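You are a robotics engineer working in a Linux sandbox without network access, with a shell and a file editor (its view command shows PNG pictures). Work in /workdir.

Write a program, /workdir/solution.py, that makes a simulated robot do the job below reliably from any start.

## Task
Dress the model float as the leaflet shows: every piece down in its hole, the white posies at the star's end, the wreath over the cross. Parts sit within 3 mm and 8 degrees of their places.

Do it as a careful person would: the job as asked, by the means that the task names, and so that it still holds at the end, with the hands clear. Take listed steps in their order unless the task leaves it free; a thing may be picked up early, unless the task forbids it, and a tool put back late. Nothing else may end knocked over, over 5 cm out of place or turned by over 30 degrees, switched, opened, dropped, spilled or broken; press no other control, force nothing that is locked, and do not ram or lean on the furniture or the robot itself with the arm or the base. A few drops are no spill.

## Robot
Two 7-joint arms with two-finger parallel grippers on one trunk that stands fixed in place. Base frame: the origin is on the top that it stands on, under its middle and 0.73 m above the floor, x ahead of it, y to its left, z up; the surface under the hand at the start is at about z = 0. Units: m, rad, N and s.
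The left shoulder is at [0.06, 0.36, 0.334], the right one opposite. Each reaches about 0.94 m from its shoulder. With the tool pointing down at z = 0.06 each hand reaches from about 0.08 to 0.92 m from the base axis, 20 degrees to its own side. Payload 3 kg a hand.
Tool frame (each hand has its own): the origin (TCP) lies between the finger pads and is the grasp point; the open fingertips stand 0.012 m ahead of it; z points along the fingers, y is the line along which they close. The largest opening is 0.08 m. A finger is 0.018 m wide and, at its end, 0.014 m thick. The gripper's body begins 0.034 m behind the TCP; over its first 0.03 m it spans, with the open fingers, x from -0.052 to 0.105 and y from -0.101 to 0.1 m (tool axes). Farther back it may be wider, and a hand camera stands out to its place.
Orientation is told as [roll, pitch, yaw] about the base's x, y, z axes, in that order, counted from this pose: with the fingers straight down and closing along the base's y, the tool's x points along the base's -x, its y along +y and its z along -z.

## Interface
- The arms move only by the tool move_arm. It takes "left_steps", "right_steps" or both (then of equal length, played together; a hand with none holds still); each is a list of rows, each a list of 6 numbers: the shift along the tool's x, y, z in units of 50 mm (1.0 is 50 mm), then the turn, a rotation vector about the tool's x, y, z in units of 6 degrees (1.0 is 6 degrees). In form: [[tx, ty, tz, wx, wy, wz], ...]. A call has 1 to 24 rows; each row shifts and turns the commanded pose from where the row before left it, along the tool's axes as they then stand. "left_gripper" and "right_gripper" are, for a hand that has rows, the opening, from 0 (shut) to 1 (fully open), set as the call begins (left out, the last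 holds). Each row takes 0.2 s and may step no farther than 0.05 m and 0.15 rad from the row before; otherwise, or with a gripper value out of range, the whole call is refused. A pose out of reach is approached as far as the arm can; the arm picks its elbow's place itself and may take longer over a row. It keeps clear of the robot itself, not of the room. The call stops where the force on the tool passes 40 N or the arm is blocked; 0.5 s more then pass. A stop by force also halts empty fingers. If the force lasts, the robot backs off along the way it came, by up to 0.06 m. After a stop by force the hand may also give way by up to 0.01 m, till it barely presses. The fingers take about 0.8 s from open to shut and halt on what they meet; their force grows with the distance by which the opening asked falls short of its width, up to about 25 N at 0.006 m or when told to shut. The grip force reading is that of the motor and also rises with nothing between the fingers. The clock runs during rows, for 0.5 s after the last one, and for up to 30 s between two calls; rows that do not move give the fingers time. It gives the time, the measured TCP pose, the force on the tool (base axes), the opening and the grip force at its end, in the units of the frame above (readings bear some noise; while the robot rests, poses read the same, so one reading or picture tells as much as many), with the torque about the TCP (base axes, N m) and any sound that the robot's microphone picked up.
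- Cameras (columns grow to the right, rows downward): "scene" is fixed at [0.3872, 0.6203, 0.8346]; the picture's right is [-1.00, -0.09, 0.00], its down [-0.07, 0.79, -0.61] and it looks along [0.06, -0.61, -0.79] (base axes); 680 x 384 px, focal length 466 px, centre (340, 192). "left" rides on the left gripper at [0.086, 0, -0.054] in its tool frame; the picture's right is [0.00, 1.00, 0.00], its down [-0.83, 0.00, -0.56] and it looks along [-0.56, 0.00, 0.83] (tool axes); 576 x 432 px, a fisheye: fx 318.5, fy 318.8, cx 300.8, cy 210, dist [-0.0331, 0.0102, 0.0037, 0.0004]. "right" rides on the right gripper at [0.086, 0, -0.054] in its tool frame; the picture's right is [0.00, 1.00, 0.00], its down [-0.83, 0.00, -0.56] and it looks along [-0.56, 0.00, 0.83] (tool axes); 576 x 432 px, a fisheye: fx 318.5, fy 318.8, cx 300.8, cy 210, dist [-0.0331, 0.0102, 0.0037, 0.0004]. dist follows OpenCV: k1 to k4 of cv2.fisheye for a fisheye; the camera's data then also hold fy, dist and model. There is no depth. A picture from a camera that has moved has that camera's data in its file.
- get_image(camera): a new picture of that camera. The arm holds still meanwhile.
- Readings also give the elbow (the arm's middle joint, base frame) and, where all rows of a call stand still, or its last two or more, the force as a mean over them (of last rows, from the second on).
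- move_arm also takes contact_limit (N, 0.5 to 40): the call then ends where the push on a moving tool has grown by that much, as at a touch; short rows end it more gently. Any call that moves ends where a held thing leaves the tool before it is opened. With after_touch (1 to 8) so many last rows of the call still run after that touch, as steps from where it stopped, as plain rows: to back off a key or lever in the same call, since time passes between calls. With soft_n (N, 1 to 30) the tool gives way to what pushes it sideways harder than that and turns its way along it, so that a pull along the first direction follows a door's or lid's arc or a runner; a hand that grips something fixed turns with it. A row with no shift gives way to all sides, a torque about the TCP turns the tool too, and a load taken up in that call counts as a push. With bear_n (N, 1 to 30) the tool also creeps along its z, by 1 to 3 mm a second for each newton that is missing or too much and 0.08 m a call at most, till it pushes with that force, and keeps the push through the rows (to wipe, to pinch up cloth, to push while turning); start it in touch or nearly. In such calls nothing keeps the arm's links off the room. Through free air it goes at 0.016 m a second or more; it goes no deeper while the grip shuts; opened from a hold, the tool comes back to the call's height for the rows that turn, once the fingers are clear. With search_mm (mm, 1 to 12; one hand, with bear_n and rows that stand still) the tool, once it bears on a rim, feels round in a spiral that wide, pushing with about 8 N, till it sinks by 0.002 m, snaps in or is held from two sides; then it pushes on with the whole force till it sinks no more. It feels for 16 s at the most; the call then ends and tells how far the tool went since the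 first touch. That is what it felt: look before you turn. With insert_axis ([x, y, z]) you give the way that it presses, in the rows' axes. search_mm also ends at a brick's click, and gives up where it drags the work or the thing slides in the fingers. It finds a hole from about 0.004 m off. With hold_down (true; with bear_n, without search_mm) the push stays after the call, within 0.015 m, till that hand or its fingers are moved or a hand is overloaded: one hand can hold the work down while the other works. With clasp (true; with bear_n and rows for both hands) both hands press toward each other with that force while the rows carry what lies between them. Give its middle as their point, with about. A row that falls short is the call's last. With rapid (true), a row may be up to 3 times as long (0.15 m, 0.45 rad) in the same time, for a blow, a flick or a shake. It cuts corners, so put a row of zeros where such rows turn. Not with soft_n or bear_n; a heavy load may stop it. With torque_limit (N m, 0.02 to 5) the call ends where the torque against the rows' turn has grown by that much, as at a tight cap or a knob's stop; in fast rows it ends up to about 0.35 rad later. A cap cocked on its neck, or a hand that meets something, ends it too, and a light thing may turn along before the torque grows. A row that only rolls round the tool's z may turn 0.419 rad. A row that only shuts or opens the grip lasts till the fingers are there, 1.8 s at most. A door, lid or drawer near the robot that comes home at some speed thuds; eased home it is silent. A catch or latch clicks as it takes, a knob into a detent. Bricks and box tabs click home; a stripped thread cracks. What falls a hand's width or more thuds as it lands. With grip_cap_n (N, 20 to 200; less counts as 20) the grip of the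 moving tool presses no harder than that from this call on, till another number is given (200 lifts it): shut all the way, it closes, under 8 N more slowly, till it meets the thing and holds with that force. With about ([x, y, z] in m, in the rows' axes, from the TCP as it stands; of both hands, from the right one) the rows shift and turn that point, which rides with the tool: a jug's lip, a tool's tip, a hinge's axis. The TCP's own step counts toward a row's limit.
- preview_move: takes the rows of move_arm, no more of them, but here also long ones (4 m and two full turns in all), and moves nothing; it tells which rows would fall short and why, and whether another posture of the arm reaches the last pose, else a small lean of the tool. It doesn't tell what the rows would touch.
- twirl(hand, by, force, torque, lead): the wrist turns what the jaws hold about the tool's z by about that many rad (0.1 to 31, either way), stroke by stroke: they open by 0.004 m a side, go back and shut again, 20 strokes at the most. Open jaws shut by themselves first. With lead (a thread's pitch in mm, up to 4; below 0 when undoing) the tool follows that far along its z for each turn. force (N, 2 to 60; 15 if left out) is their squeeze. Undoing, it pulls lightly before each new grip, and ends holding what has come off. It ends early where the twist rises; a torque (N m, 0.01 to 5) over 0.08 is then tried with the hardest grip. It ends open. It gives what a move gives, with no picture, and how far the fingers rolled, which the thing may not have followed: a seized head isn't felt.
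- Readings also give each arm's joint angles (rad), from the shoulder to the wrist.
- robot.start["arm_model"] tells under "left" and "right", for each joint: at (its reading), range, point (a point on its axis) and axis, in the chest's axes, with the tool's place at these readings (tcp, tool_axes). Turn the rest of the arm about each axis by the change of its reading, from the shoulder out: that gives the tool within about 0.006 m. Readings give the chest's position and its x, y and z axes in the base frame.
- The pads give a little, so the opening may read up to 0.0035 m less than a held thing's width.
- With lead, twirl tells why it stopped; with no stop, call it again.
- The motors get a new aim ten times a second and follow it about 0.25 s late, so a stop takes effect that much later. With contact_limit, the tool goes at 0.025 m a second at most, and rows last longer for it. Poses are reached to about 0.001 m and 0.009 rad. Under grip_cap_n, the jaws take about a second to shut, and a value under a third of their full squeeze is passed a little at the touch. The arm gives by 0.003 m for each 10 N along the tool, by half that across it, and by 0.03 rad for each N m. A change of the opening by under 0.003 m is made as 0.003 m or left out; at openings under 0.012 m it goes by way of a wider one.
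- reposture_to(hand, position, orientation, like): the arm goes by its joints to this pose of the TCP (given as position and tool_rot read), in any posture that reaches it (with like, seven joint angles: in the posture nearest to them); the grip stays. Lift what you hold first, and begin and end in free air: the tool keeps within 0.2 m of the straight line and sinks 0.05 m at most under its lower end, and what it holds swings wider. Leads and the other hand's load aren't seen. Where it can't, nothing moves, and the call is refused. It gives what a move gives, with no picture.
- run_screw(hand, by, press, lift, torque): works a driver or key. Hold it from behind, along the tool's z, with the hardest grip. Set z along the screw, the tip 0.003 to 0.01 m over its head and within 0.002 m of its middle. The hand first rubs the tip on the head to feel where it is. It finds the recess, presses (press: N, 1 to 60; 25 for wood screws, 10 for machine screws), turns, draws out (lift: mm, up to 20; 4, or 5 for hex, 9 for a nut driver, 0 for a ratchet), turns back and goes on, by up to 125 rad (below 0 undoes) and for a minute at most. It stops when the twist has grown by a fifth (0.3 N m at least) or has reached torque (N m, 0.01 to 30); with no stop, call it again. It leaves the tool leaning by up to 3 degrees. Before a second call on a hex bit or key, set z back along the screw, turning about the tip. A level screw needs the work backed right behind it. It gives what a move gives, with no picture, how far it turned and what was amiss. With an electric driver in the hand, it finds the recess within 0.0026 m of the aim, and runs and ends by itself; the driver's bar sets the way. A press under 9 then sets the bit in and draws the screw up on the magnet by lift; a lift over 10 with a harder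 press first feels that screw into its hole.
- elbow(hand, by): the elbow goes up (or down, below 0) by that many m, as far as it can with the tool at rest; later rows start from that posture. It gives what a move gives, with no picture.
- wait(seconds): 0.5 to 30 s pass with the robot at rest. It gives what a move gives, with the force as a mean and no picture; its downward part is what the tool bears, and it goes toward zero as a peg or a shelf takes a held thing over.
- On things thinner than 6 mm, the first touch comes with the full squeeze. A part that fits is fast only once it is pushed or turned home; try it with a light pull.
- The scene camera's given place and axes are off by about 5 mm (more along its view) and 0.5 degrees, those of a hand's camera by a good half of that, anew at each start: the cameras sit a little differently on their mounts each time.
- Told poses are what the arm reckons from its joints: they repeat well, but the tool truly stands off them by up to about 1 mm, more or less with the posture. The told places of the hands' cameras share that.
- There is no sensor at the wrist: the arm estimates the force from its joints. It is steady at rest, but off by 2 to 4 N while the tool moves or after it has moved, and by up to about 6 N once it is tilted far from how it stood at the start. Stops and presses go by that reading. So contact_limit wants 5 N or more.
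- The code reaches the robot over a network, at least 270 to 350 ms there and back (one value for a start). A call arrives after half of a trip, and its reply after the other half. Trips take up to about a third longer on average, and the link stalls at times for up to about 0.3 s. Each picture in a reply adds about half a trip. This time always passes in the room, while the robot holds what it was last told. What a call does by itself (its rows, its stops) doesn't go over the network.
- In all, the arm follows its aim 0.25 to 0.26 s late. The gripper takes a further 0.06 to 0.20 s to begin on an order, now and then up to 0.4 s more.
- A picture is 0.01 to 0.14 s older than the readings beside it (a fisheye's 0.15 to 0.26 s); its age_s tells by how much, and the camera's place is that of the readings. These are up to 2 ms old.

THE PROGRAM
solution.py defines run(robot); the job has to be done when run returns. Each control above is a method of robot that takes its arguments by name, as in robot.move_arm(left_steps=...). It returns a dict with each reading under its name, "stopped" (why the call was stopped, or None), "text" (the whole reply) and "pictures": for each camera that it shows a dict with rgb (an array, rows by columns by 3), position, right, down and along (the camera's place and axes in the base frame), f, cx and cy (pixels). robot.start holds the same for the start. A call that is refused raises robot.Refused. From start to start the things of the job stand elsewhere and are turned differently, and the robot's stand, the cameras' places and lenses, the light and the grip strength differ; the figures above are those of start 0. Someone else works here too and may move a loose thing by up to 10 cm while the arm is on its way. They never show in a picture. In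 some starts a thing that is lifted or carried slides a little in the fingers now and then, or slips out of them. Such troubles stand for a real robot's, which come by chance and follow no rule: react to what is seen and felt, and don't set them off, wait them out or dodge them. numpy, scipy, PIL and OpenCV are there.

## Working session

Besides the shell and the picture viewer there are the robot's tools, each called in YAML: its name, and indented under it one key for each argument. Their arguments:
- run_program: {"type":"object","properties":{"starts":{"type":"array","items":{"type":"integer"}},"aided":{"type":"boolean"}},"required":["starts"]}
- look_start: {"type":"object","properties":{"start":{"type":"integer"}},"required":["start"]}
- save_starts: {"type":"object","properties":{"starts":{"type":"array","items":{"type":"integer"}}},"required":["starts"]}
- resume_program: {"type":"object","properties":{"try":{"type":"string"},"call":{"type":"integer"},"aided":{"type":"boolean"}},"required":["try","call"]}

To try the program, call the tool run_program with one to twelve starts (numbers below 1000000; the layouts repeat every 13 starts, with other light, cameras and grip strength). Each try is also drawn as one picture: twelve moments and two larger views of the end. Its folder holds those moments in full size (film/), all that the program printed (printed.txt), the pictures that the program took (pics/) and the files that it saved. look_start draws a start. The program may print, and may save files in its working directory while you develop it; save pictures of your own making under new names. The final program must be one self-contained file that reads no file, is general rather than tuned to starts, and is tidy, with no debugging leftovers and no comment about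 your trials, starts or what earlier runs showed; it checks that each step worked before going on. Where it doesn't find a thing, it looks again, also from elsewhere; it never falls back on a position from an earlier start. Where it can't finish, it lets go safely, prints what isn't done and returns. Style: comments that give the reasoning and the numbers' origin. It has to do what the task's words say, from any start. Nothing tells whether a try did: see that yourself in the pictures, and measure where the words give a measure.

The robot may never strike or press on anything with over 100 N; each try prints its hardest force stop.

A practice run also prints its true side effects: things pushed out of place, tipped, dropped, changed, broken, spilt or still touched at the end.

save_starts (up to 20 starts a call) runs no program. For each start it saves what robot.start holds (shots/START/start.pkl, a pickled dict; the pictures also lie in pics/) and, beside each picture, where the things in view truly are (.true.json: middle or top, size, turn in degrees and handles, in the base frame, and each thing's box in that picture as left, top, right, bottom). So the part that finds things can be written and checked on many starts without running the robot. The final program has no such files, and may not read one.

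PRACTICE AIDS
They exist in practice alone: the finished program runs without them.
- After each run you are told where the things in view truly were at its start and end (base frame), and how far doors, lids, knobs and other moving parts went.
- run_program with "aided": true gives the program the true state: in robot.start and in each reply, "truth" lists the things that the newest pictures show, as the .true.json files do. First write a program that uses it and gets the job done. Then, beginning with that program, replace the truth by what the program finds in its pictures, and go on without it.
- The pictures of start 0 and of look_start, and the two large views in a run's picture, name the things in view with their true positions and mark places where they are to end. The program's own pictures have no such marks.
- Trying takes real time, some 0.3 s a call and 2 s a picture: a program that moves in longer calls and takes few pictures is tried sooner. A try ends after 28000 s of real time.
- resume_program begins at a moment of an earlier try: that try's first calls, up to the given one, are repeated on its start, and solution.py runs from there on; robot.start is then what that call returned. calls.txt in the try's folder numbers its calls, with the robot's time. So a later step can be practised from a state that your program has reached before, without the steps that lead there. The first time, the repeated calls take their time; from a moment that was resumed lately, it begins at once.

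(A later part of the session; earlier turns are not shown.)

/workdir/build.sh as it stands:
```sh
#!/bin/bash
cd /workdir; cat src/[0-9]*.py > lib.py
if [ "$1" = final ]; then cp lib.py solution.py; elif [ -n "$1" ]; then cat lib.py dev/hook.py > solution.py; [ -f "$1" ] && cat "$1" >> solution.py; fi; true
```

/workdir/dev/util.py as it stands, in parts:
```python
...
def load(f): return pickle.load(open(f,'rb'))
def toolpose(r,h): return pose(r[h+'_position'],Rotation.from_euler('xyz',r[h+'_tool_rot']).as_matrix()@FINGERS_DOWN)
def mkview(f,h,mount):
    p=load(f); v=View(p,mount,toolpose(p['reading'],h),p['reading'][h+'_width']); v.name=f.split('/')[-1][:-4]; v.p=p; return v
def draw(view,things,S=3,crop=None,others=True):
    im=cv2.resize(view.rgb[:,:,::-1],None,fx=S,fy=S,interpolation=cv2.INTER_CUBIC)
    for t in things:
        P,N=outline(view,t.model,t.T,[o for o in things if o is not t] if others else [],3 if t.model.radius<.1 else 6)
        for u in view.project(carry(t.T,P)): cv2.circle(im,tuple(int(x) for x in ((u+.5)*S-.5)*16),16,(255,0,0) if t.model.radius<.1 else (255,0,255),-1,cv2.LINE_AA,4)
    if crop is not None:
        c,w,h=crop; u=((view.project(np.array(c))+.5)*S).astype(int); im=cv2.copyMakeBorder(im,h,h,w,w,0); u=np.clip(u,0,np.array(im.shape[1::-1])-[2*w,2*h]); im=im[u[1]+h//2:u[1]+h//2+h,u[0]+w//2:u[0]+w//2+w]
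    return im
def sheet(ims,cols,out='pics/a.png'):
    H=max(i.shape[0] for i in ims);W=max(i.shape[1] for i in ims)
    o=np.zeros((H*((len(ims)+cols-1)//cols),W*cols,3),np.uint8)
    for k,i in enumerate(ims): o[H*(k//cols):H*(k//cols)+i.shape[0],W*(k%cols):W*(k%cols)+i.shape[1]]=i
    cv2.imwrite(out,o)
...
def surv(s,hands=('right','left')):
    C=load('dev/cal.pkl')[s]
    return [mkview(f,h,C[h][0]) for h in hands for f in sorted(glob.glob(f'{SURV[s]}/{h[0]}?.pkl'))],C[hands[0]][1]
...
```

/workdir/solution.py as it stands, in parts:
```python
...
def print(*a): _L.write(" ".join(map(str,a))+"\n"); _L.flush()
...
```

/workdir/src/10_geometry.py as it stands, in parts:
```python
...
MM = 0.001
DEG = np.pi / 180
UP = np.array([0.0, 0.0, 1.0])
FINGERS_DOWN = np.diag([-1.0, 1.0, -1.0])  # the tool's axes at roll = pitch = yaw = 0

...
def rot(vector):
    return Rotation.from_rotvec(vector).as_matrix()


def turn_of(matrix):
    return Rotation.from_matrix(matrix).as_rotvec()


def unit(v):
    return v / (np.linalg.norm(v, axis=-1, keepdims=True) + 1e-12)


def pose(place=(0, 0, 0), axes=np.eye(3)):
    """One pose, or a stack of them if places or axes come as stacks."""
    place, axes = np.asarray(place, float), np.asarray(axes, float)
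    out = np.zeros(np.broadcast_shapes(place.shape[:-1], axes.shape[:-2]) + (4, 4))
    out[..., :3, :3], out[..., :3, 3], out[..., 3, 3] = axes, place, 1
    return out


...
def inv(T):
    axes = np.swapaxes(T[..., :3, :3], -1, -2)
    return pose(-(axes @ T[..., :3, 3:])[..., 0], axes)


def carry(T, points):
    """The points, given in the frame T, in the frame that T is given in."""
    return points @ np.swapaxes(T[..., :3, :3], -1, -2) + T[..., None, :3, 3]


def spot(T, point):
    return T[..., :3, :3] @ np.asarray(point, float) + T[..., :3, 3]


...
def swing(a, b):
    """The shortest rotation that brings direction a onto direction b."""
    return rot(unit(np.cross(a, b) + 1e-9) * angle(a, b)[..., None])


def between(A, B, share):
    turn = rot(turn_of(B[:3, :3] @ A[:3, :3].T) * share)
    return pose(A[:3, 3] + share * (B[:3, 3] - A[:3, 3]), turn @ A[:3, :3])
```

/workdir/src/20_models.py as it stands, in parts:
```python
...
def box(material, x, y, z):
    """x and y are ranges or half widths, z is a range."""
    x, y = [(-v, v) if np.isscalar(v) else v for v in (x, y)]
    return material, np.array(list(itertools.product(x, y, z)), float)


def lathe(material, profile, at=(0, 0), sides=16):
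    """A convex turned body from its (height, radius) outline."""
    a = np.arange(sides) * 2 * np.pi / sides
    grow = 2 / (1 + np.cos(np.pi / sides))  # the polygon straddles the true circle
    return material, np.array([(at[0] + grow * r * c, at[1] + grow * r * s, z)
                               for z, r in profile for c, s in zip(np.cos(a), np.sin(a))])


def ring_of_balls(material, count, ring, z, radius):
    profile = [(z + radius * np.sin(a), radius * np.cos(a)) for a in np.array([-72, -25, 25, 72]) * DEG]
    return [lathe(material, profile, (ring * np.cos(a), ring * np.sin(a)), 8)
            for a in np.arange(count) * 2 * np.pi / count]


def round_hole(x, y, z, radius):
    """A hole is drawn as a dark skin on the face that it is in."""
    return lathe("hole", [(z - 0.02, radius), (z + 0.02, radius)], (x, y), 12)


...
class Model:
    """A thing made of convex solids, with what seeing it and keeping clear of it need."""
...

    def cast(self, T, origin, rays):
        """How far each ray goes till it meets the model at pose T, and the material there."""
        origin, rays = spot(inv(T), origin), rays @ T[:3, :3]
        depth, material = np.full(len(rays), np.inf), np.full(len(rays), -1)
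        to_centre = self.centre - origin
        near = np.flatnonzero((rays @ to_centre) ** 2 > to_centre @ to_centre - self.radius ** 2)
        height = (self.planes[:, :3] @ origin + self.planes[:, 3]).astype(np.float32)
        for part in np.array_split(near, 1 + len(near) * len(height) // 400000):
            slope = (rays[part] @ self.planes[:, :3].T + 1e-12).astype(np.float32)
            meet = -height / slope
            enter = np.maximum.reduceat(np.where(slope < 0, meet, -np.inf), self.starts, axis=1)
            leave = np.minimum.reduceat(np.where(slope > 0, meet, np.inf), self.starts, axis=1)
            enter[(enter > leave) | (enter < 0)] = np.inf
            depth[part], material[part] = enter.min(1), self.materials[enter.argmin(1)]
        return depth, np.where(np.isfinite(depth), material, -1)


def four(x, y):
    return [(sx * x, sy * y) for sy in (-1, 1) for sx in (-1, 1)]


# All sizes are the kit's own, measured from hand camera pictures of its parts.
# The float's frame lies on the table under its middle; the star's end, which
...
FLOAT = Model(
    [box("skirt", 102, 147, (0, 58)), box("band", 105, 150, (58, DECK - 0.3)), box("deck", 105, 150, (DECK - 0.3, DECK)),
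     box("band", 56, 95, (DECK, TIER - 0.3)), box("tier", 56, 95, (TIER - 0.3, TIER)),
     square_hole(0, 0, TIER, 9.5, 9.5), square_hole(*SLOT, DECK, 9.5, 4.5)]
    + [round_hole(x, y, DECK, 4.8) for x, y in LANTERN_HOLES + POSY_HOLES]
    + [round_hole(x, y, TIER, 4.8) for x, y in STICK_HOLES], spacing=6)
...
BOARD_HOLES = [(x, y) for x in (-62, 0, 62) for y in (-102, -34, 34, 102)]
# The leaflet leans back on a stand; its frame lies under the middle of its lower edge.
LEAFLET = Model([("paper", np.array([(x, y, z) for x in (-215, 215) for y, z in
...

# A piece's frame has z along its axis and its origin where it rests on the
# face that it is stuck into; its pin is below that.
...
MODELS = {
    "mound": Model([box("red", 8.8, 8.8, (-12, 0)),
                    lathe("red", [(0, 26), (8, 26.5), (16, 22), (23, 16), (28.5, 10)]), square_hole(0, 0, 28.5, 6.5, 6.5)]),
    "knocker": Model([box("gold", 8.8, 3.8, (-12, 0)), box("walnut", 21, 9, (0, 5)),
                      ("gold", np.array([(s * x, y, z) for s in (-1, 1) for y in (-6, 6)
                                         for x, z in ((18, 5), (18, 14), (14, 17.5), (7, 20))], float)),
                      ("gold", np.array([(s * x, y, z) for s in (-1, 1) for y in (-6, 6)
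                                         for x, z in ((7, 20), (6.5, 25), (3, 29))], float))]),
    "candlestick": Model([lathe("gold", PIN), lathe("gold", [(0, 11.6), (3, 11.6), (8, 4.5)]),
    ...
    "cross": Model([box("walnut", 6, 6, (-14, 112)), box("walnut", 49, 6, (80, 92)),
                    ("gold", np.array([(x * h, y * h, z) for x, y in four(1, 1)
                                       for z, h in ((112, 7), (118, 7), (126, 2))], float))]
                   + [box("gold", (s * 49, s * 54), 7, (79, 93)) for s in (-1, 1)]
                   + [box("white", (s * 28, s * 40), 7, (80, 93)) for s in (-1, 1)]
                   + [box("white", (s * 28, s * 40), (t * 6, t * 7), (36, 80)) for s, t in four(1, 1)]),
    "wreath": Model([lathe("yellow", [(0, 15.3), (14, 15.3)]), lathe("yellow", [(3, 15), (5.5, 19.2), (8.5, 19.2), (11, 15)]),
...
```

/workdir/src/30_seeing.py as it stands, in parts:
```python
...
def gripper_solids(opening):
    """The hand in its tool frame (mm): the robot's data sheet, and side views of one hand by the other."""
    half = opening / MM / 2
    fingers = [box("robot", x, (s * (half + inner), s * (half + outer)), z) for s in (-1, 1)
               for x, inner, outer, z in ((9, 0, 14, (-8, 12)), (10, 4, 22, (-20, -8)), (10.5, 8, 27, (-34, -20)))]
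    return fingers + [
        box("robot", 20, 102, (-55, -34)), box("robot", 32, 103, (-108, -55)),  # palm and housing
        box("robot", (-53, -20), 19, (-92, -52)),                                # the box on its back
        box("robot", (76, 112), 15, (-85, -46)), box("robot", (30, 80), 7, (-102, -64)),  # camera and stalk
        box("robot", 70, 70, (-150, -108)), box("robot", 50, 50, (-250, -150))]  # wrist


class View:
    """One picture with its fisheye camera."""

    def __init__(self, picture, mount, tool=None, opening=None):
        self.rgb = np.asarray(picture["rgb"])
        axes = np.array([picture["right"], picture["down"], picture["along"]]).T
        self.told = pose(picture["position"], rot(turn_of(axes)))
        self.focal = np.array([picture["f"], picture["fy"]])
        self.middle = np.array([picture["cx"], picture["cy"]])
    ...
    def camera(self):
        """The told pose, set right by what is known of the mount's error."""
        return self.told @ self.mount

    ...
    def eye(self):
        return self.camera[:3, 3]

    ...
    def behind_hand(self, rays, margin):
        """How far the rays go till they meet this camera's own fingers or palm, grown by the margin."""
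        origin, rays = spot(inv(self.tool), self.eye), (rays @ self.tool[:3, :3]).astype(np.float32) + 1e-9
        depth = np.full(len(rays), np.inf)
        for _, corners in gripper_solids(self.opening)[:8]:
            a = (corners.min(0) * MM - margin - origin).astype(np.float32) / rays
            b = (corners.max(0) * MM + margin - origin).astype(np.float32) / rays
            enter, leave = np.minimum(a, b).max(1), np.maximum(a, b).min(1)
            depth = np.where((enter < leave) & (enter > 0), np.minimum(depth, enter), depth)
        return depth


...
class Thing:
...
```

View /workdir/pics/a.png

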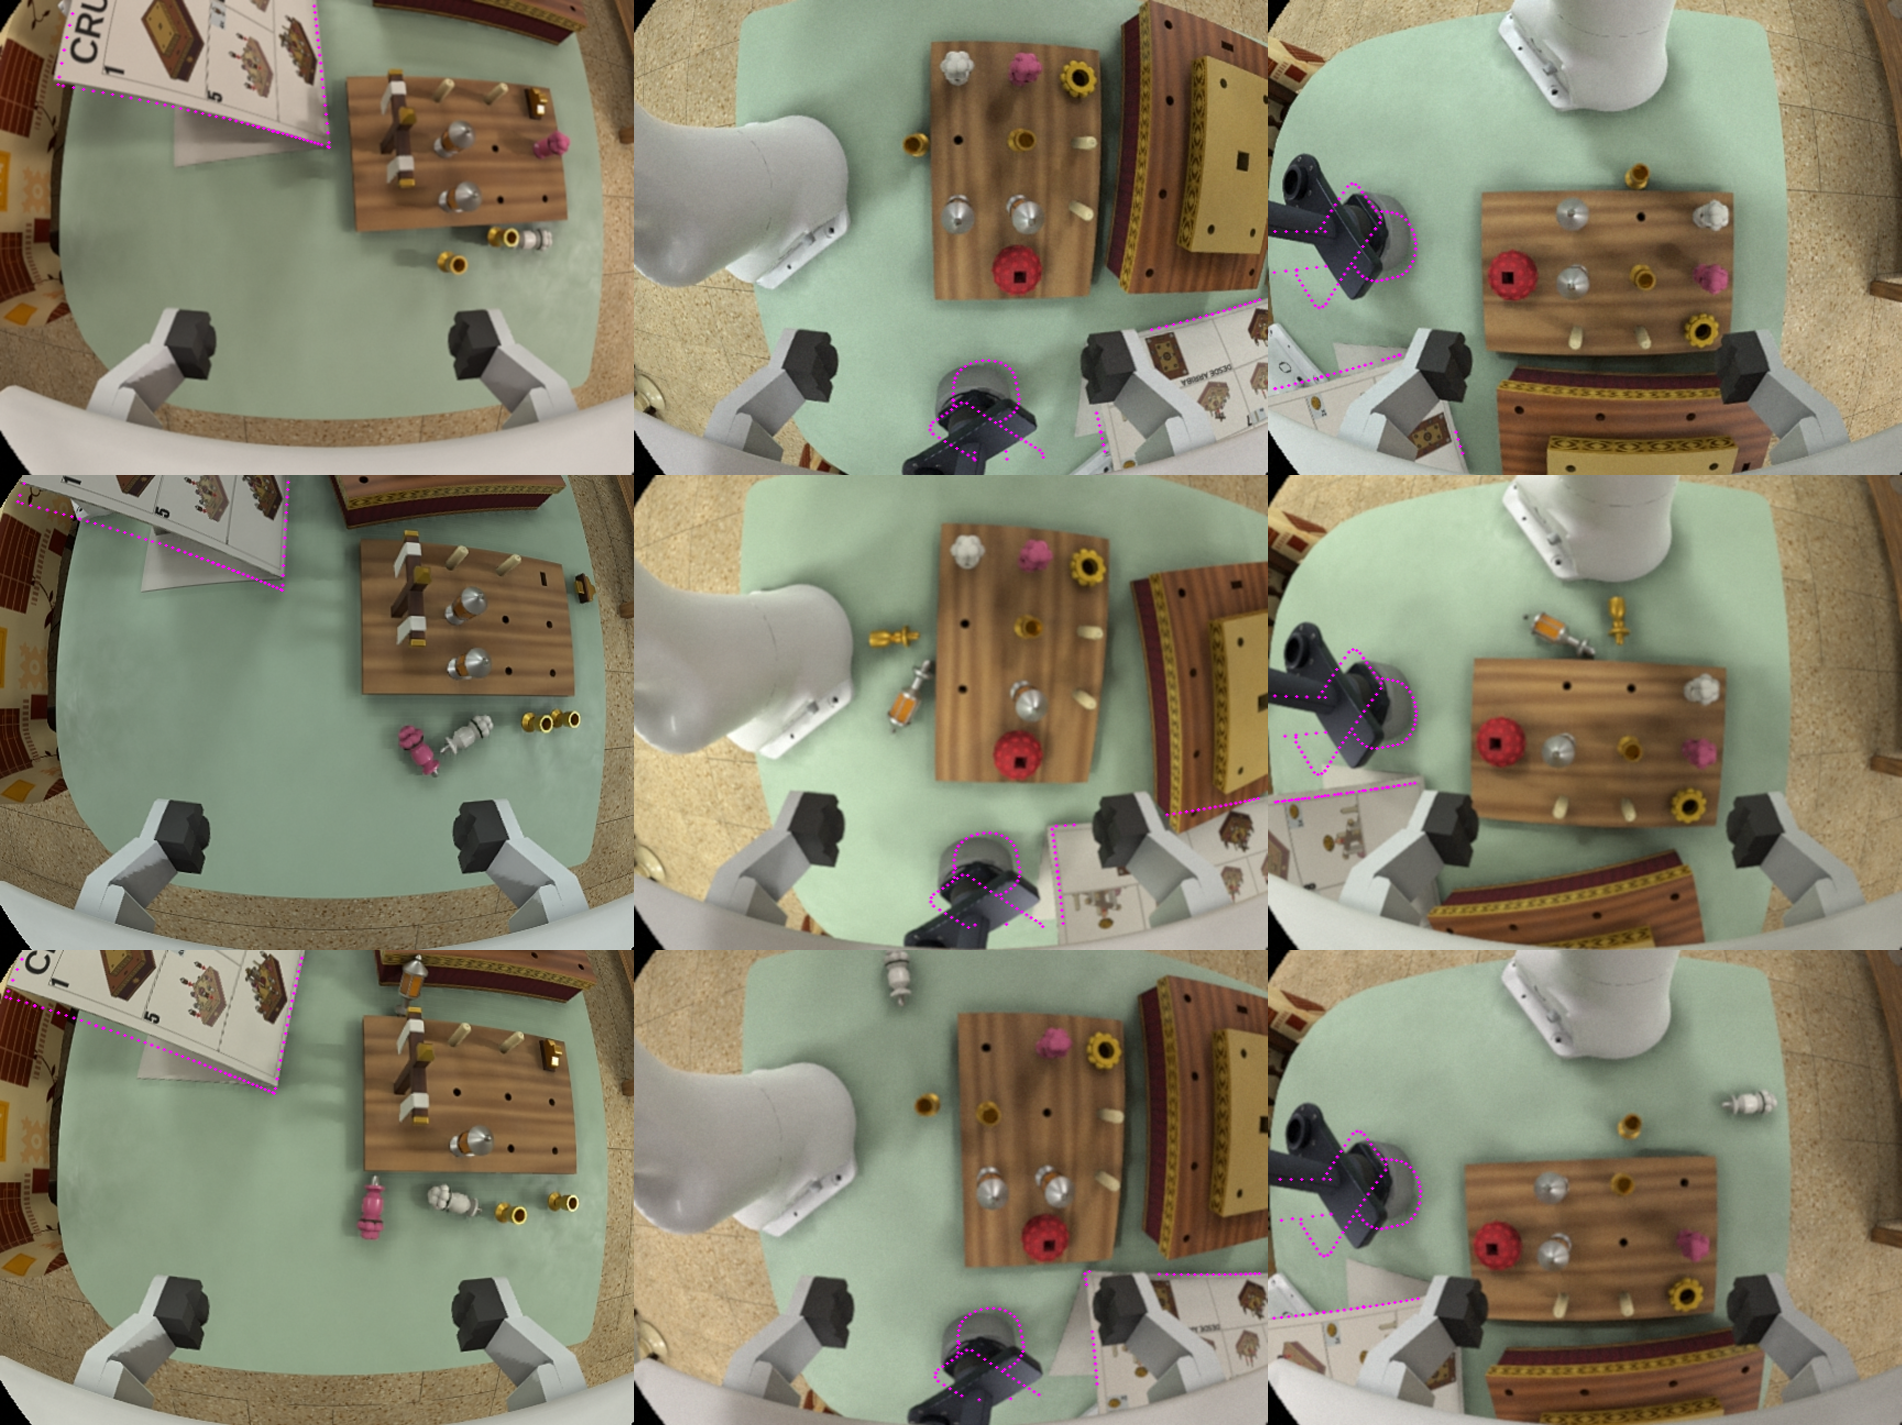

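View /workdir/runs/008_start7/film.png

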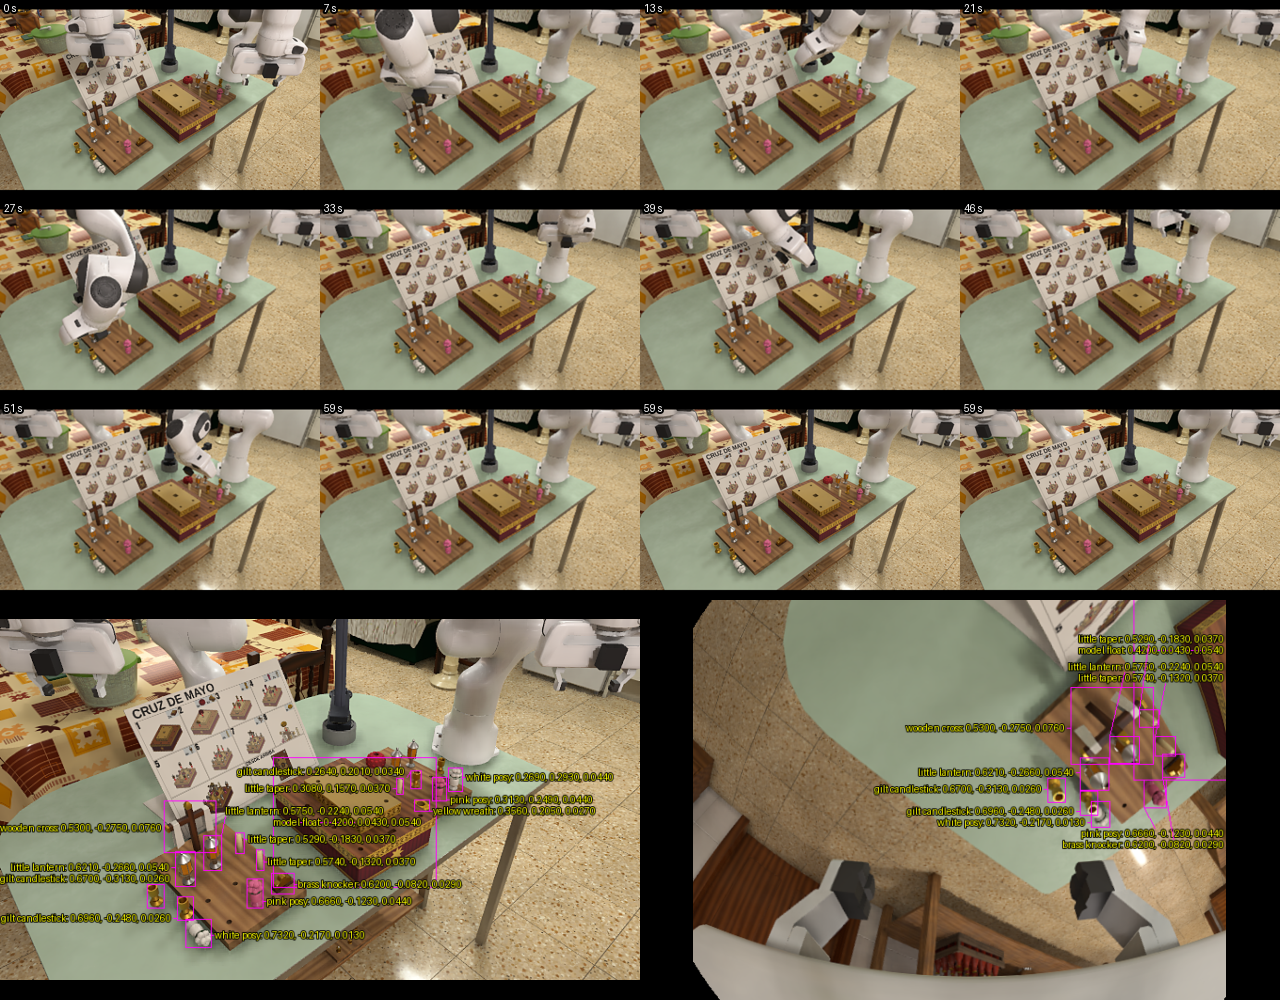

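```bash
cd /workdir && cat > dev/t9.py <<'E'
from dev.util import *
M,FT=load('dev/m9.pkl'); ims=[]
for n in ('h0','h1','h2'):
    v=mkview(f'runs/004_start9/{n}.pkl','left',M['left']); r=v.p['reading']
    ims.append(draw(v,[Thing('h',Model(gripper_solids(r['right_width'])),toolpose(r,'right'))],2.2,(np.array(r['right_position'])+(0,0,.1),640,760)))
sheet(ims,3)
st=load('shots/9/start.pkl'); m=st['arm_model']['left']
for k in m: print(k,np.array(m[k]).round(3).tolist())
E
python3 -m dev.t9; grep -n "float\|err" runs/003_start9/printed.txt | cut -c1-150 | head -20; grep -A12 "===== posy" runs/006_start9/printed.txt | cut -c1-110 | head -5;  grep -B5 -A3 "left \[" runs/006_start9/printed.txt | cut -c1-110 | sed -n 18,50p
```

```text
at [0.054, -0.04, 0.014, 2.022, -0.002, 1.159, 0.067]
range [[-2.862, 2.862], [-1.728, 1.728], [-2.862, 2.862], [0.105, 3.037], [-2.862, 2.862], [-0.576, 3.124], [-3.648, 2.077]]
point [[0.06, 0.36, 0.0], [0.06, 0.36, 0.0], [0.047, 0.361, 0.316], [0.13, 0.355, 0.319], [0.514, 0.329, 0.241], [0.514, 0.329, 0.241], [0.602, 0.323, 0.134]]
axis [[0.0, 0.0, -1.0], [0.054, 0.998, 0.0], [0.04, -0.002, -0.999], [0.068, 0.998, 0.001], [-0.915, 0.063, 0.399], [0.07, 0.998, 0.003], [-0.001, -0.003, 1.0]]
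2:[{'name': 'model float', 'centre': [0.417, -0.004, 0.054], 'size': [0.21, 0.3, 0.108], 'yaw': -28.0, 'tilt': 0, 'foot_top_z': [0.0, 0.108]}, {'name'
3:right t 2.7 real 1.5 err [ 0.1 -0.1 -0.1] [-0.   -0.11 -0.11] None [] [-0.131, -0.01, -0.122, 1.904, -0.002, 1.246, -0.251] [0.4, 0.2, -0.3] 0.0801
26:left t 5.8 real 1.8 err [ 0.5  0.5 -0.3] [ 0.29  0.02 -0.06] None [] [0.328, -0.122, 0.199, 2.161, 0.023, 1.103, -0.986] [1.4, 1.0, -0.8] 0.0801
29:left t 8.7 real 1.4 err [-0.  -1.5  1.4] [-0.35 -0.3  -0.05] None [] [0.524, 0.119, 0.342, 2.042, 0.525, 1.004, -1.778] [0.5, 0.8, -1.2] 0.0801
34:left t 11.4 real 1.2 err [-0.3 -0.3  0.9] [-0.04  0.18  0.17] None [] [0.73, -0.119, 0.562, 2.421, 0.766, 0.723, -1.613] [0.6, -0.7, 0.2] 0.0801
37:left t 13.4 real 0.9 err [ 1.1  0.2 -1.2] [0.07 0.29 0.09] None [] [0.689, 0.164, 0.522, 2.129, 0.541, 0.742, -1.527] [0.8, -0.6, -0.6] 0.0801
40:left t 15.3 real 0.9 err [-0.9 -0.5  0.9] [ 0.28 -0.07 -0.03] None [] [0.728, 0.445, 0.457, 1.745, 0.337, 0.853, -1.424] [-0.1, -0.8, 0.6] 0.0801
43:left t 17.1 real 1.0 err [0.1 0.5 0.8] [ 0.01 -0.01 -0.29] None [] [0.799, 0.77, 0.4, 1.222, 0.208, 1.056, -1.368] [-1.1, 1.1, 0.3] 0.0801
46:left t 19.0 real 0.9 err [ 0.1 -0.7  0.1] [-0.44 -0.07  0.3 ] None [] [0.744, 0.784, 0.38, 1.393, 0.257, 0.897, -1.492] [1.0, 0.0, 0.3] 0.0801
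49:left t 21.0 real 1.0 err [ 0.1  0.1 -0.2] [ 0.26 -0.25  0.05] None [] [0.658, 0.508, 0.466, 1.868, 0.361, 0.709, -1.555] [0.6, 1.6, -1.4] 0.0801
52:left t 22.9 real 0.9 err [-0.1  0.7 -0.4] [-0.11  0.11 -0.  ] None [] [0.567, 0.258, 0.595, 2.243, 0.572, 0.585, -1.677] [1.8, 0.4, 0.1] 0.0801
55:left t 24.7 real 0.9 err [1.  0.1 0.1] [-0.11  0.11  0.11] None [] [0.55, -0.002, 0.702, 2.522, 0.874, 0.565, -1.834] [0.5, -0.7, -0.6] 0.0801
58:left t 26.6 real 0.9 err [-0.5 -0.3 -0.1] [0.15 0.16 0.01] None [] [0.524, 0.038, 0.651, 2.435, 0.264, 0.621, -1.384] [0.2, 0.8, -1.3] 0.0801
59:left t 28.0 real 1.1 err [-0.2 -1.1  0.6] [ 0.04 -0.36 -0.13] None [] [0.548, 0.176, 0.621, 2.456, 0.148, 0.475, -1.319] [0.0, 0.3, -0.4] 0.0801
62:left t 30.4 real 1.3 err [ 0.5  0.4 -0.1] [ 0.03  0.37 -0.23] None [] [0.675, 0.614, 0.438, 1.623, -0.073, 0.906, -1.272] [-1.3, 1.4, -1.3] 0.0801
63:left t 31.6 real 0.7 err [-0.2 -0.3 -0.2] [ 0.04 -0.2   0.36] None [] [0.695, 0.686, 0.414, 1.644, -0.106, 0.81, -1.255] [0.4, -1.9, -0.8] 0.0801
65:left t 33.7 real 1.0 err [-0.   0.5 -0.1] [-0.09  0.08 -0.06] None [] [0.649, 0.504, 0.478, 1.532, -0.045, 1.098, -1.26] [-1.2, -0.1, -2.0] 0.0801
===== posy
 grip 0.05 0.0499 0.0 181.8 [0.4493, -0.4197, 0.3609]
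right t 185.3 real 1.8 err [ 0.7 -1.8  1. ] [ 0.    0.16 -0.02] None [] [0.267, 0.461, 0.038, 1.508, -0.019, 1
right t 187.1 real 0.9 err [-0.4  0.4 -0.6] [-0.08  0.08 -0.02] None [] [0.267, 0.688, 0.04, 1.641, -0.035, 0.
pic real 0.8
 grip 0.032 0.0317 0.1 112.5 [0.3573, -0.1159, 0.1048]
right t 114.5 real 1.0 err [ 0.3 -0.1  0.4] [-0.44 -0.22 -0.19] None [] [-0.024, -0.222, 0.766, 2.761, 0.274, 
--
right t 160.7 real 1.7 err [ 0.2 -0.5  2.8] [-0.21 -0.02 -0.3 ] None [] [0.173, 0.005, 0.489, 2.567, -0.01, 0.
right t 161.6 real 1.2 err [ 0.6 -0.5  2.8] [-0.26 -0.12  0.1 ] None [] [0.173, 0.007, 0.489, 2.566, -0.014, 0
right t 162.7 real 1.3 err [-0.   0.9 -1.1] [0.24 0.2  0.1 ] None [] [0.173, 0.017, 0.49, 2.567, -0.005, 0.559
pic real 1.0
right t 164.4 real 2.0 err [-0.2  0.7 18.5] [0.34 0.15 0.21] stopped in row 2 (right hand): the force on the t
t: 164.4 left [-0.21826564  0.73425982 16.5       ]
t: 172.0
left_position: [0.4495, 0.42, 0.3596]
left_tool_rot: [-0.005, 0.003, 0.0]
--
right t 223.0 real 1.7 err [ 1.1 -0.7 -0.4] [-0.18 -0.1  -0.12] None [] [0.422, 0.164, 0.166, 2.421, -0.058, 0
right t 224.0 real 0.7 err [0.1 0.4 0.5] [-0.08 -0.15 -0.12] None [] [0.424, 0.161, 0.168, 2.423, -0.058, 0.56
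right t 225.0 real 0.7 err [0.2 0.3 0.3] [-0.18 -0.1  -0.12] None [] [0.422, 0.162, 0.168, 2.423, -0.056, 0.56
pic real 1.0
right t 227.7 real 2.0 err [ 0.2 -0.8  1.9] [0.11 0.2  0.28] stopped in row 6 (right hand): the force on the t
t: 227.7 left [ 0.21104168 -0.81827102 -0.1       ]
pic real 0.9
 grip 0.041999999999999996 0.0425 0.1 229.4 [0.468, -0.0846, 0.1258]
right t 231.4 real 1.0 err [ 0.1 -0.1 -0.1] [0.13 0.25 0.28] None [] [0.469, 0.065, 0.122, 2.412, -0.005, 0.66
--
right t 280.3 real 1.6 err [0.2 0.  0.5] [ 0.05  0.1  -0.3 ] None [] [0.656, 0.532, 0.068, 1.813, -0.047, 0.79
right t 281.3 real 0.8 err [ 0.2 -0.1  0.6] [ 0.02 -0.33  0.21] None [] [0.658, 0.529, 0.068, 1.82, -0.054, 0.
right t 282.3 real 0.8 err [ 0.1 -0.3 -1. ] [ 0.    0.13 -0.3 ] None [] [0.656, 0.534, 0.068, 1.813, -0.047, 0
pic real 0.9
right t 284.9 real 2.6 err [0.2 0.2 1.3] [-0.18 -0.1   0.21] stopped in row 5 (right hand): the force on the t
t: 284.9 left [ 0.19246132  0.23179542 -0.7       ]
pic real 1.0
 grip 0.038 0.0381 0.0 286.6 [0.5501, 0.0694, 0.1292]
right t 288.5 real 0.9 err [-0.3 -0.9  0.1] [ 0.41 -0.09 -0.42] None [] [0.653, 0.464, 0.073, 1.808, -0.037, 0
--Traceback (most recent call last):
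  File "<frozen runpy>", line 203, in _run_module_as_main
  File "<frozen runpy>", line 88, in _run_code
  File "/workdir/dev/t9.py", line 8, in <module>
    for k in m: print(k,np.array(m[k]).round(3).tolist())
                        ~~~~~~~~~~~~~~~~~~~~^^^
numpy._core._exceptions._UFuncOutputCastingError: Cannot cast ufunc 'multiply' output from dtype('float64') to dtype('bool') with casting rule 'same_kind'
```

View /workdir/pics/a.png

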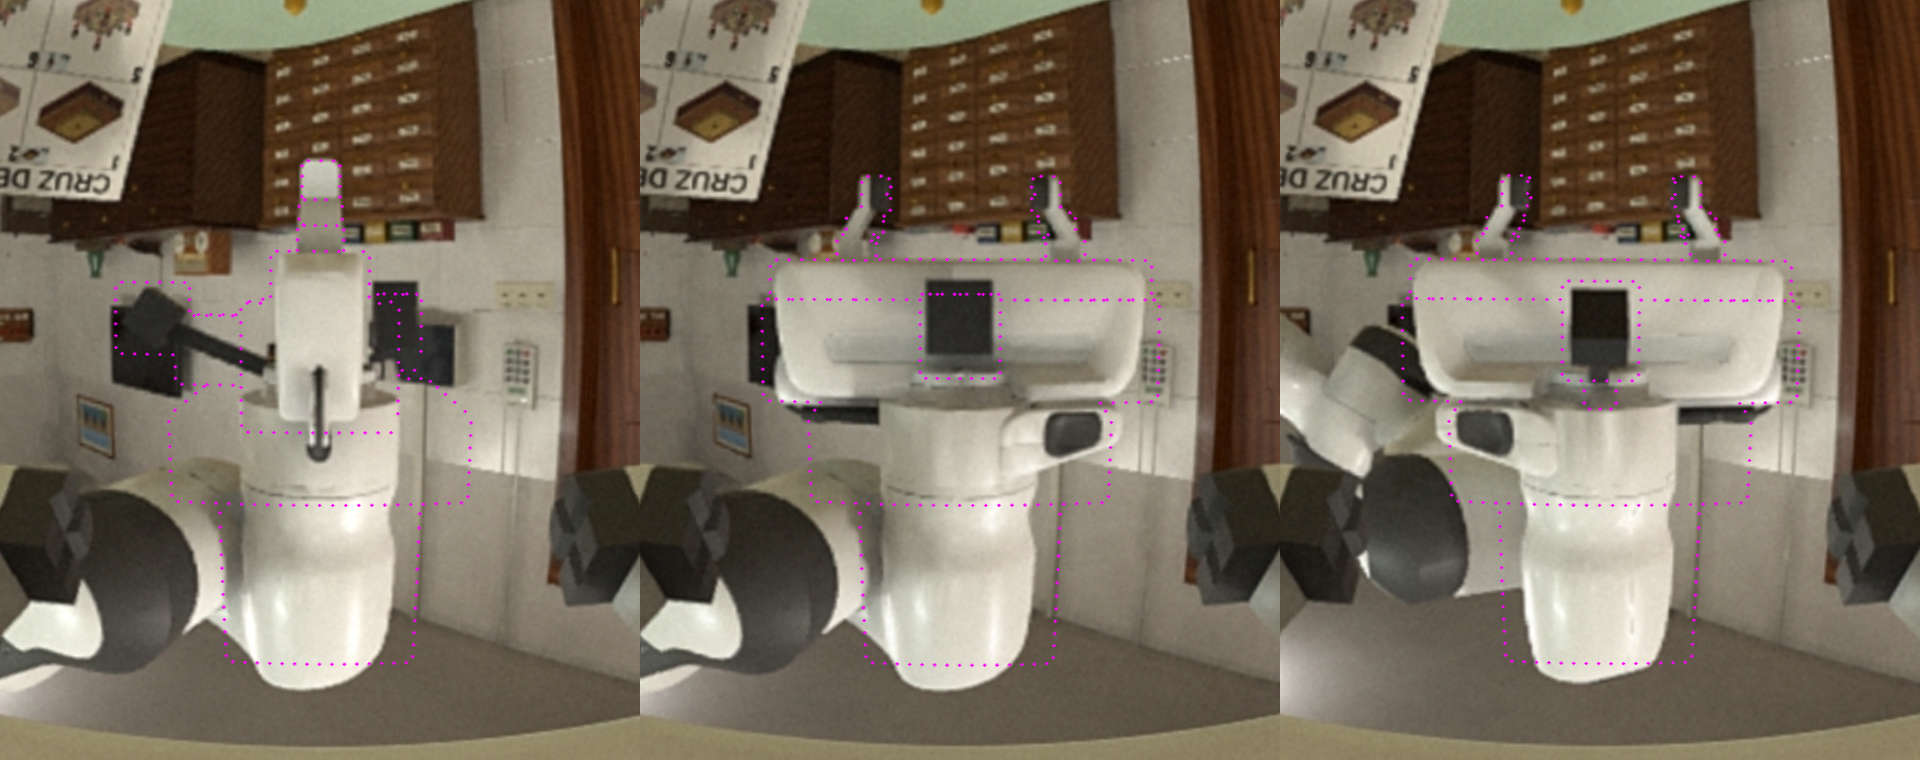

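```bash
cd /workdir
python3 - <<'E'
p='src/20_models.py'; s=open(p).read()
a=s.index('def ring_of_balls'); b=s.index('def round_hole')
s=s[:a]+'''def loft(material, layers):
    """A convex body through rectangles, each (height, half x, half y)."""
    return material, np.array([(*corner, z) for z, x, y in layers for corner in four(x, y)], float)


def four(x, y):
    return [(sx * x, sy * y) for sy in (-1, 1) for sx in (-1, 1)]


'''+s[b:]
s=s.replace('''def four(x, y):
    return [(sx * x, sy * y) for sy in (-1, 1) for sx in (-1, 1)]


# All sizes''','# All sizes')
a=s.index('# The leaflet leans'); b=s.index("# A piece's frame")
s=s[:a]+'''# The leaflet, an A3 card, leans back by 30 degrees; its frame lies under the middle of its lower edge.
LEAFLET = Model([("paper", np.array([(x, y, z) for x in (-212, 212) for y, z in
                                     ((0, 0), (150, 260), (153, 258), (3, 0))], float))], spacing=8)
# The robot's own fixed parts in the base frame: the trunk's post with its foot and plate, and the arms' feet.
STAND = Model([lathe("robot", [(0, 50), (60, 50)], (10, 3)), box("robot", (-65, 65), 35, (60, 130)),
               lathe("robot", [(130, 26), (900, 26)])]
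              + [solid for y in (-360, 360) for solid in (
                  box("robot", (-90, 90), (y - 97, y + 97), (0, 30)), box("robot", (-90, 60), (y - 80, y + 80), (30, 130)),
                  lathe("robot", [(0, 76), (40, 76), (150, 60)], (60, y)),
                  lathe("robot", [(150, 60), (250, 75), (330, 110), (400, 90)], (60, y)))], spacing=20)

'''+s[b:]
s=s.replace('''("gold", np.array([(s * x, y, z) for s in (-1, 1) for y in (-6, 6)
                                         for x, z in ((18, 5), (18, 14), (14, 17.5), (7, 20))], float)),
                      ("gold", np.array([(s * x, y, z) for s in (-1, 1) for y in (-6, 6)
                                         for x, z in ((7, 20), (6.5, 25), (3, 29))], float))]),''','''loft("gold", [(5, 18.3, 6), (14, 18.3, 6), (17.5, 14.5, 6), (20, 7, 6)]),
                      loft("gold", [(20, 7, 6), (25, 6.5, 6), (29, 3, 6)])]),''')
s=s.replace('''("gold", np.array([(x * h, y * h, z) for x, y in four(1, 1)
                                       for z, h in ((112, 7), (118, 7), (126, 2))], float))]
                   + [box("gold", (s * 49, s * 54), 7, (79, 93)) for s in (-1, 1)]''','''loft("gold", [(111, 6.5, 6.5), (118, 6.5, 6.5), (126, 2, 2)])]
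                   + [box("gold", (s * 49, s * 54), 6.5, (79.5, 92.5)) for s in (-1, 1)]''')
s=s.replace('''[box("white", (s * 28, s * 40), (t * 6, t * 7), (36, 80))''','''[box("white", (s * 28, s * 40.5), (t * 6, t * 7), (35, 80))''')
s=s.replace('''    def cast(self''','''    def tops(self, T, xy):
        """The model's highest point over each place, -inf where it isn't."""
        normals = self.planes[:, :3] @ T[:3, :3].T
        slope = np.where(np.abs(normals[:, 2]) < 1e-6, 1e-6, normals[:, 2])
        meet = (-(xy @ normals[:, :2].T + self.planes[:, 3] - normals @ T[:3, 3]) / slope).astype(np.float32)
        top = np.minimum.reduceat(np.where(slope > 0, meet, np.inf), self.starts, axis=1)
        bottom = np.maximum.reduceat(np.where(slope < 0, meet, -np.inf), self.starts, axis=1)
        return np.where(top >= bottom, top, -np.inf).max(1)

    def cast(self''')
open(p,'w').write(s)
p='src/30_seeing.py'; s=open(p).read()
a=s.index('    return fingers + ['); b=s.index('class View')
s=s[:a]+'''    return fingers + [
        loft("robot", [(-34, 19, 101), (-80, 32, 103), (-108, 32, 103)]),        # palm
        box("robot", (-53, -20), 19, (-92, -48)),                                # the box on its back
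        box("robot", (74, 112), 15, (-85, -46)),                                 # camera
        ("robot", np.array([(x, y, z + t) for x, z in ((28, -98), (80, -70)) for y, t in four(7, 8)], float)),  # its stalk
        lathe("robot", [(-150, 80), (-108, 80)], sides=8), lathe("robot", [(-270, 50), (-150, 50)], sides=8)]   # wrist


'''+s[b:]
s=s.replace('''        for _, corners in gripper_solids(self.opening)[:8]:
''','''        for _, corners in gripper_solids(self.opening)[:6] + [box("robot", 21, 103, (-60, -35))]:
''')
open(p,'w').write(s)
E
cat > src/50_arms.py <<'E'

# ---------------------------------------------------------------- arms

OPEN = 0.08  # the largest opening


class Trouble(Exception):
    """A step didn't go as planned; the message says how."""


class Arm:
    """One arm with its hand and camera. Both arms share `readings`, the newest reply."""

    # An elbow-up posture with the wrist in the middle of its range, and how much each joint is drawn to it.
    REST = np.array([0, 0, 0, 2.1, 0, 1.1, -0.785])
    PULL = np.array([0.1, 0.2, 0.5, 0.2, 0.5, 0.3, 0.0])

    def __init__(self, robot, side, readings):
        self.robot, self.side, self.readings = robot, side, readings
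        self.sign = 1 if side == "left" else -1
        model = robot.start["arm_model"][side]
        chest = pose(readings["chest position"], np.array(readings["chest axes"]).T)
        self.at, self.range = np.array(model["at"]), np.array(model["range"])
        self.points, self.axes = carry(chest, np.array(model["point"])), unit(np.array(model["axis"]) @ chest[:3, :3].T)
        self.tool_at = chest @ pose(model["tcp"], rot(turn_of(np.array(model["tool_axes"]).T)))
        self.aim = self.tool      # rows count from the commanded pose, not from the measured one
        self.mount = np.eye(4)    # the error of the camera's told place
        self.white = None         # the table's colour in this camera
        self.load = None          # the piece in the fingers, posed in the tool frame
        self.other = None

    def reading(self, name):
        return np.array(self.readings[f"{self.side}_{name}"])

    @property
    def tool(self):
        return pose(self.reading("position"), Rotation.from_euler("xyz", self.reading("tool_rot")).as_matrix() @ FINGERS_DOWN)

    @property
    def joints(self):
        return self.reading("joint angles")

    @property
    def width(self):
        return float(self.reading("width"))

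    def forward(self, q):
        """For n postures: the tool's poses, and the points and directions of the joints' axes."""
        R, t, points, axes = np.eye(3), np.zeros((len(q), 3)), [], []
        for point, axis, change in zip(self.points, self.axes, (q - self.at).T[:, :, None, None]):
            points.append(R @ point + t)
            axes.append(R @ axis + 0 * t)
            cross = np.cross(np.eye(3), axis)
            R = R @ (np.eye(3) + np.sin(change) * cross + (1 - np.cos(change)) * (cross @ cross))
            t = points[-1] - R @ point
        return pose(t, R) @ self.tool_at, np.stack(points, 1), np.stack(axes, 1)

    def solve(self, tools, near=None, rounds=30):
        """Postures for these tool poses, and how far each stays from a joint's end (below 0: out of reach)."""
        if near is None:
            q = np.tile(self.REST, (len(tools), 1))
            out = spot(tools, (0, 0, -0.2)) - self.points[0]
            q[:, 0] = -np.arctan2(out[:, 1], out[:, 0])
            q[:, 6] += self.twist(self.forward(q)[0], tools)
        else:
            q = np.array(np.broadcast_to(near, (len(tools), 7)))
        low, high = self.range[:, 0] + 0.05, self.range[:, 1] - 0.05
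        for left in range(rounds, -1, -1):
            now, points, axes = self.forward(q)
            # A radian counts as 0.3 m; the damping keeps the steps small near a stretched or folded arm.
            miss = np.hstack([tools[:, :3, 3] - now[:, :3, 3], 0.3 * turn_of(tools[:, :3, :3] @ np.swapaxes(now[:, :3, :3], 1, 2))])
            if left == 0:
                break
            slopes = np.concatenate([np.cross(axes, now[:, None, :3, 3] - points), 0.3 * axes], 2)
            drift = (self.REST - q) * self.PULL * (0.3 if left > 6 else 0)
            wanted = miss - np.einsum("nij,ni->nj", slopes, drift)
            step = drift + (slopes @ np.linalg.solve(np.swapaxes(slopes, 1, 2) @ slopes + 5e-4 * np.eye(6), wanted[..., None]))[..., 0]
            q = q + step / np.maximum(1, np.abs(step).max(1) / 0.4)[:, None]
            q[:, :6] = np.clip(q[:, :6], low[:6], high[:6])
        if near is None:
            q[:, 6] = (q[:, 6] - self.REST[6] + np.pi) % (2 * np.pi) - np.pi + self.REST[6]
        spare = np.minimum(q - self.range[:, 0], self.range[:, 1] - q).min(1)
        return q, np.where(np.linalg.norm(miss, axis=1) < 1.5 * MM, spare, -1.0)

    @staticmethod
    def twist(now, tools):
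        """The last joint's turn that best brings the tool's x axis round to where it is wanted."""
        x = np.einsum("nij,ni->nj", swing(now[:, :3, 2], tools[:, :3, 2]) @ now[:, :3, :3], tools[:, :3, 0])
        return -np.arctan2(x[:, 1], x[:, 0])

    def balls(self, q):
        """Centres of balls, 0.075 m in radius, that cover the arm from its upper link to the wrist."""
        tools, points, _ = self.forward(q)
        chain = [points[:, 2], points[:, 3], points[:, 4], spot(tools, (0, 0, -0.22))]
        return np.stack([a + (b - a) * share for a, b, count in zip(chain, chain[1:], (1, 7, 2))
                         for share in np.arange(count) / count], 1)

    def order(self, control, **arguments):
        try:
            self.readings.update(getattr(self.robot, control)(**arguments))
        except self.robot.Refused as refusal:
            raise Trouble(f"the {self.side} arm's order was refused: {refusal}")
        return self.readings["stopped"]

    def rows(self, goals, step):
        """Rows that lead the commanded pose through the goals, each with the pose that it ends at."""
        rows, at = [], self.aim
        for goal in goals:
            whole, start = inv(at) @ goal, at
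            count = int(max(np.linalg.norm(whole[:3, 3]) / step, np.linalg.norm(turn_of(whole[:3, :3])) / 0.14)) + 1
            for k in range(1, count + 1):
                end = between(start, goal, k / count)
                change, at = inv(at) @ end, end
                rows.append((np.r_[change[:3, 3] / (50 * MM), turn_of(change[:3, :3]) / (6 * DEG)].tolist(), end))
        return rows

    def follow(self, goals, step=0.045, opening=None, **options):
        """Move straight from goal to goal. Gives why the arm was stopped, or None."""
        rows = self.rows(goals, step)
        if opening is not None:
            options[self.side + "_gripper"] = float(np.clip(opening / OPEN, 0, 1))
        for first in range(0, len(rows), 24):
            part = rows[first:first + 24]
            stopped = self.order("move_arm", **{self.side + "_steps": [row for row, _ in part]}, **options)
            self.aim = part[-1][1]
            if stopped or not self.is_at(self.aim, 4 * MM):
                self.aim = self.tool
                return stopped or "it fell short of its aim"
        return None

    def is_at(self, goal, within):
        miss = inv(goal) @ self.tool
        return np.linalg.norm(miss[:3, 3]) < within and np.linalg.norm(turn_of(miss[:3, :3])) < within / 0.12

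    def corrected(self, goal):
        """The aim that brings the tool to the goal, if it lags as it does now."""
        return goal @ inv(self.tool) @ self.aim

    def grip(self, opening):
        self.follow([self.aim], opening=opening)

    def look(self):
        view = View(self.robot.get_image(camera=self.side)["pictures"][self.side], self.mount, self.tool, self.width)
        return view
E
cat > src/45_clearance.py <<'E'

# ---------------------------------------------------------------- keeping clear

class Heights:
    """The height of everything over a square of the table.

    A hand that is clear of it can come straight down, and go straight up again.
    """

    def __init__(self, things, middle, half, cell):
        self.corner, self.cell, self.grown = np.asarray(middle[:2]) - half, cell, {}
        self.map = np.zeros((int(2 * half / cell),) * 2, np.float32)
        for thing in things:
            corners = (carry(thing.T, thing.model.corners)[:, :2] - self.corner) / cell
            low, high = (np.clip(v, 0, len(self.map)).astype(int) for v in (corners.min(0), corners.max(0) + 2))
            cells = np.mgrid[low[0]:high[0], low[1]:high[1]].reshape(2, -1).T
            for part in np.array_split(cells, 1 + len(cells) * len(thing.model.planes) // 1000000):
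                at = tuple(part.T)
                self.map[at] = np.maximum(self.map[at], thing.model.tops(thing.T, self.corner + part * cell))

    def room(self, points, margin):
        """How high the points stand over all that lies within the margin of them sideways."""
        reach = int(round(margin / self.cell))
        if reach not in self.grown:
            x, y = np.mgrid[-reach:reach + 1, -reach:reach + 1]
            self.grown[reach] = cv2.dilate(self.map, (np.hypot(x, y) <= reach + 0.3).astype(np.uint8))
        cells = np.clip((points[..., :2] - self.corner) / self.cell + 0.5, 0, len(self.map) - 1).astype(np.int32)
        return points[..., 2] - self.grown[reach][cells[..., 0], cells[..., 1]]


def spread_over(solid, spacing):
    """Points on a convex solid's edges and faces, about `spacing` mm apart."""
    hull, points = ConvexHull(solid[1]), []
    for a, b, c in hull.points[hull.simplices]:
        n = int(max(np.linalg.norm(b - a), np.linalg.norm(c - a), np.linalg.norm(c - b)) / spacing * 2) + 1
        i, j = np.triu_indices(n + 1)
        points.append(a + np.outer(i, b - a) / n + np.outer(n - j, c - a) / n)
    points = np.vstack(points)
    points = points[np.argsort(-np.linalg.norm(points - hull.points.mean(0), axis=1))]
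    return points[np.unique(np.floor(points / spacing + 0.5), axis=0, return_index=True)[1]] * MM


# Points on the hand: close together near the fingertips, wider apart farther back.
FINGER = np.vstack([spread_over(solid, 3) for solid in gripper_solids(0)[3:6]])
BODY = np.vstack([spread_over(solid, spacing) for solid, spacing in zip(gripper_solids(0)[6:], (6, 5, 6, 5, 16, 25))])
BODY = BODY[(BODY[:, 2] > -70 * MM) | (np.arange(len(BODY)) % 3 == 0)]
ROUGH_HAND = np.vstack([spread_over(solid, 22) for solid in gripper_solids(OPEN)])
MARGINS = np.array([1, 2, 3, 4.5, 6, 9]) * MM


def fingers(opening):
    side = FINGER + (0, opening / 2, 0)
    return np.vstack([side, side * (1, -1, 1)])


def clearance(heights, tools, opening):
    """For each tool pose, the widest of MARGINS that the hand keeps from everything, or 0.

    Fingertips may come within a millimetre of what is under them: heights are the best known sizes.
    """
    kept, alive = np.zeros(len(tools)), np.arange(len(tools))
    for points in (BODY[::9], fingers(opening)[::5]):
        alive = alive[heights.room(carry(tools[alive], points), MARGINS[0]).min(1) > 0]
    for part in np.array_split(alive, 1 + len(alive) // 100):
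        body, tips = (carry(tools[part], points).astype(np.float32) for points in (BODY, fingers(opening)))
        for margin in MARGINS:
            clear = heights.room(body, margin).min(1) > min(margin, 6 * MM)
            clear &= heights.room(tips, margin).min(1) > MM
            part, body, tips = part[clear], body[clear], tips[clear]
            kept[part] = margin
    return kept
E
python3 - <<'E'
p='/workdir/src/50_arms.py'; s=open(p).read()
s=s.replace('''OPEN = 0.08  # the largest opening


''',''); open(p,'w').write(s)
p='/workdir/src/10_geometry.py'; s=open(p).read()
s=s.replace('FINGERS_DOWN =','OPEN = 0.08  # the largest opening\nFINGERS_DOWN ='); open(p,'w').write(s)
E
./build.sh; cat > dev/t9.py <<'E'
import time; t=time.time()
from dev.util import *
print('import',time.time()-t,len(BODY),len(FINGER),len(ROUGH_HAND))
class R: start=load('shots/9/start.pkl')
a=Arm(R,'left',dict(R.start)); rng=np.random.default_rng(0)
print(a.forward(a.joints[None])[0][0]-a.tool)
T=pose(rng.uniform((.15,-.1,.02),(.7,.4,.3),(300,3)),rot(rng.normal(0,.2,(300,3)))@rot(UP*rng.uniform(-3.14,3.14,(300,1)))@FINGERS_DOWN)
t=time.time(); q,sp=a.solve(T); print(time.time()-t,(sp>0).mean(),(sp==-1).mean(),np.percentile(q[sp>0],[5,50,95],axis=0))
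q0=np.tile(a.REST,(2,1)); q0[1,6]+=.3; F=a.forward(q0)[0]; print(a.twist(F[:1],F[1:]))
ims=[]
V,F=surv(7,('left',))
sheet([draw(V[k],[Thing('m',STAND,np.eye(4))],1.3) for k in (4,5,7,0)],2)
t=time.time(); H=Heights([Thing('f',FLOAT,F),Thing('m',STAND,np.eye(4)),Thing('l',MODELS['lantern'],pose((.3,.2,.02)))],(.3,.2),.26,.001); print(time.time()-t)
E
python3 -m dev.t9
```

```text
import 1.667020320892334 1666 580 439
[[-0. -0.  0.  0.]
 [-0.  0. -0.  0.]
 [-0. -0. -0.  0.]
 [ 0.  0.  0.  0.]]
0.06780052185058594 0.7166666666666667 0.2 [[-0.05 -0.51 -0.15  1.54 -0.68  0.12 -3.25]
 [ 0.42  0.22  0.05  2.35 -0.03  0.7  -1.01]
 [ 0.96  0.72  0.24  2.92  0.73  1.23  1.86]]
[0.3]
0.5630979537963867
```

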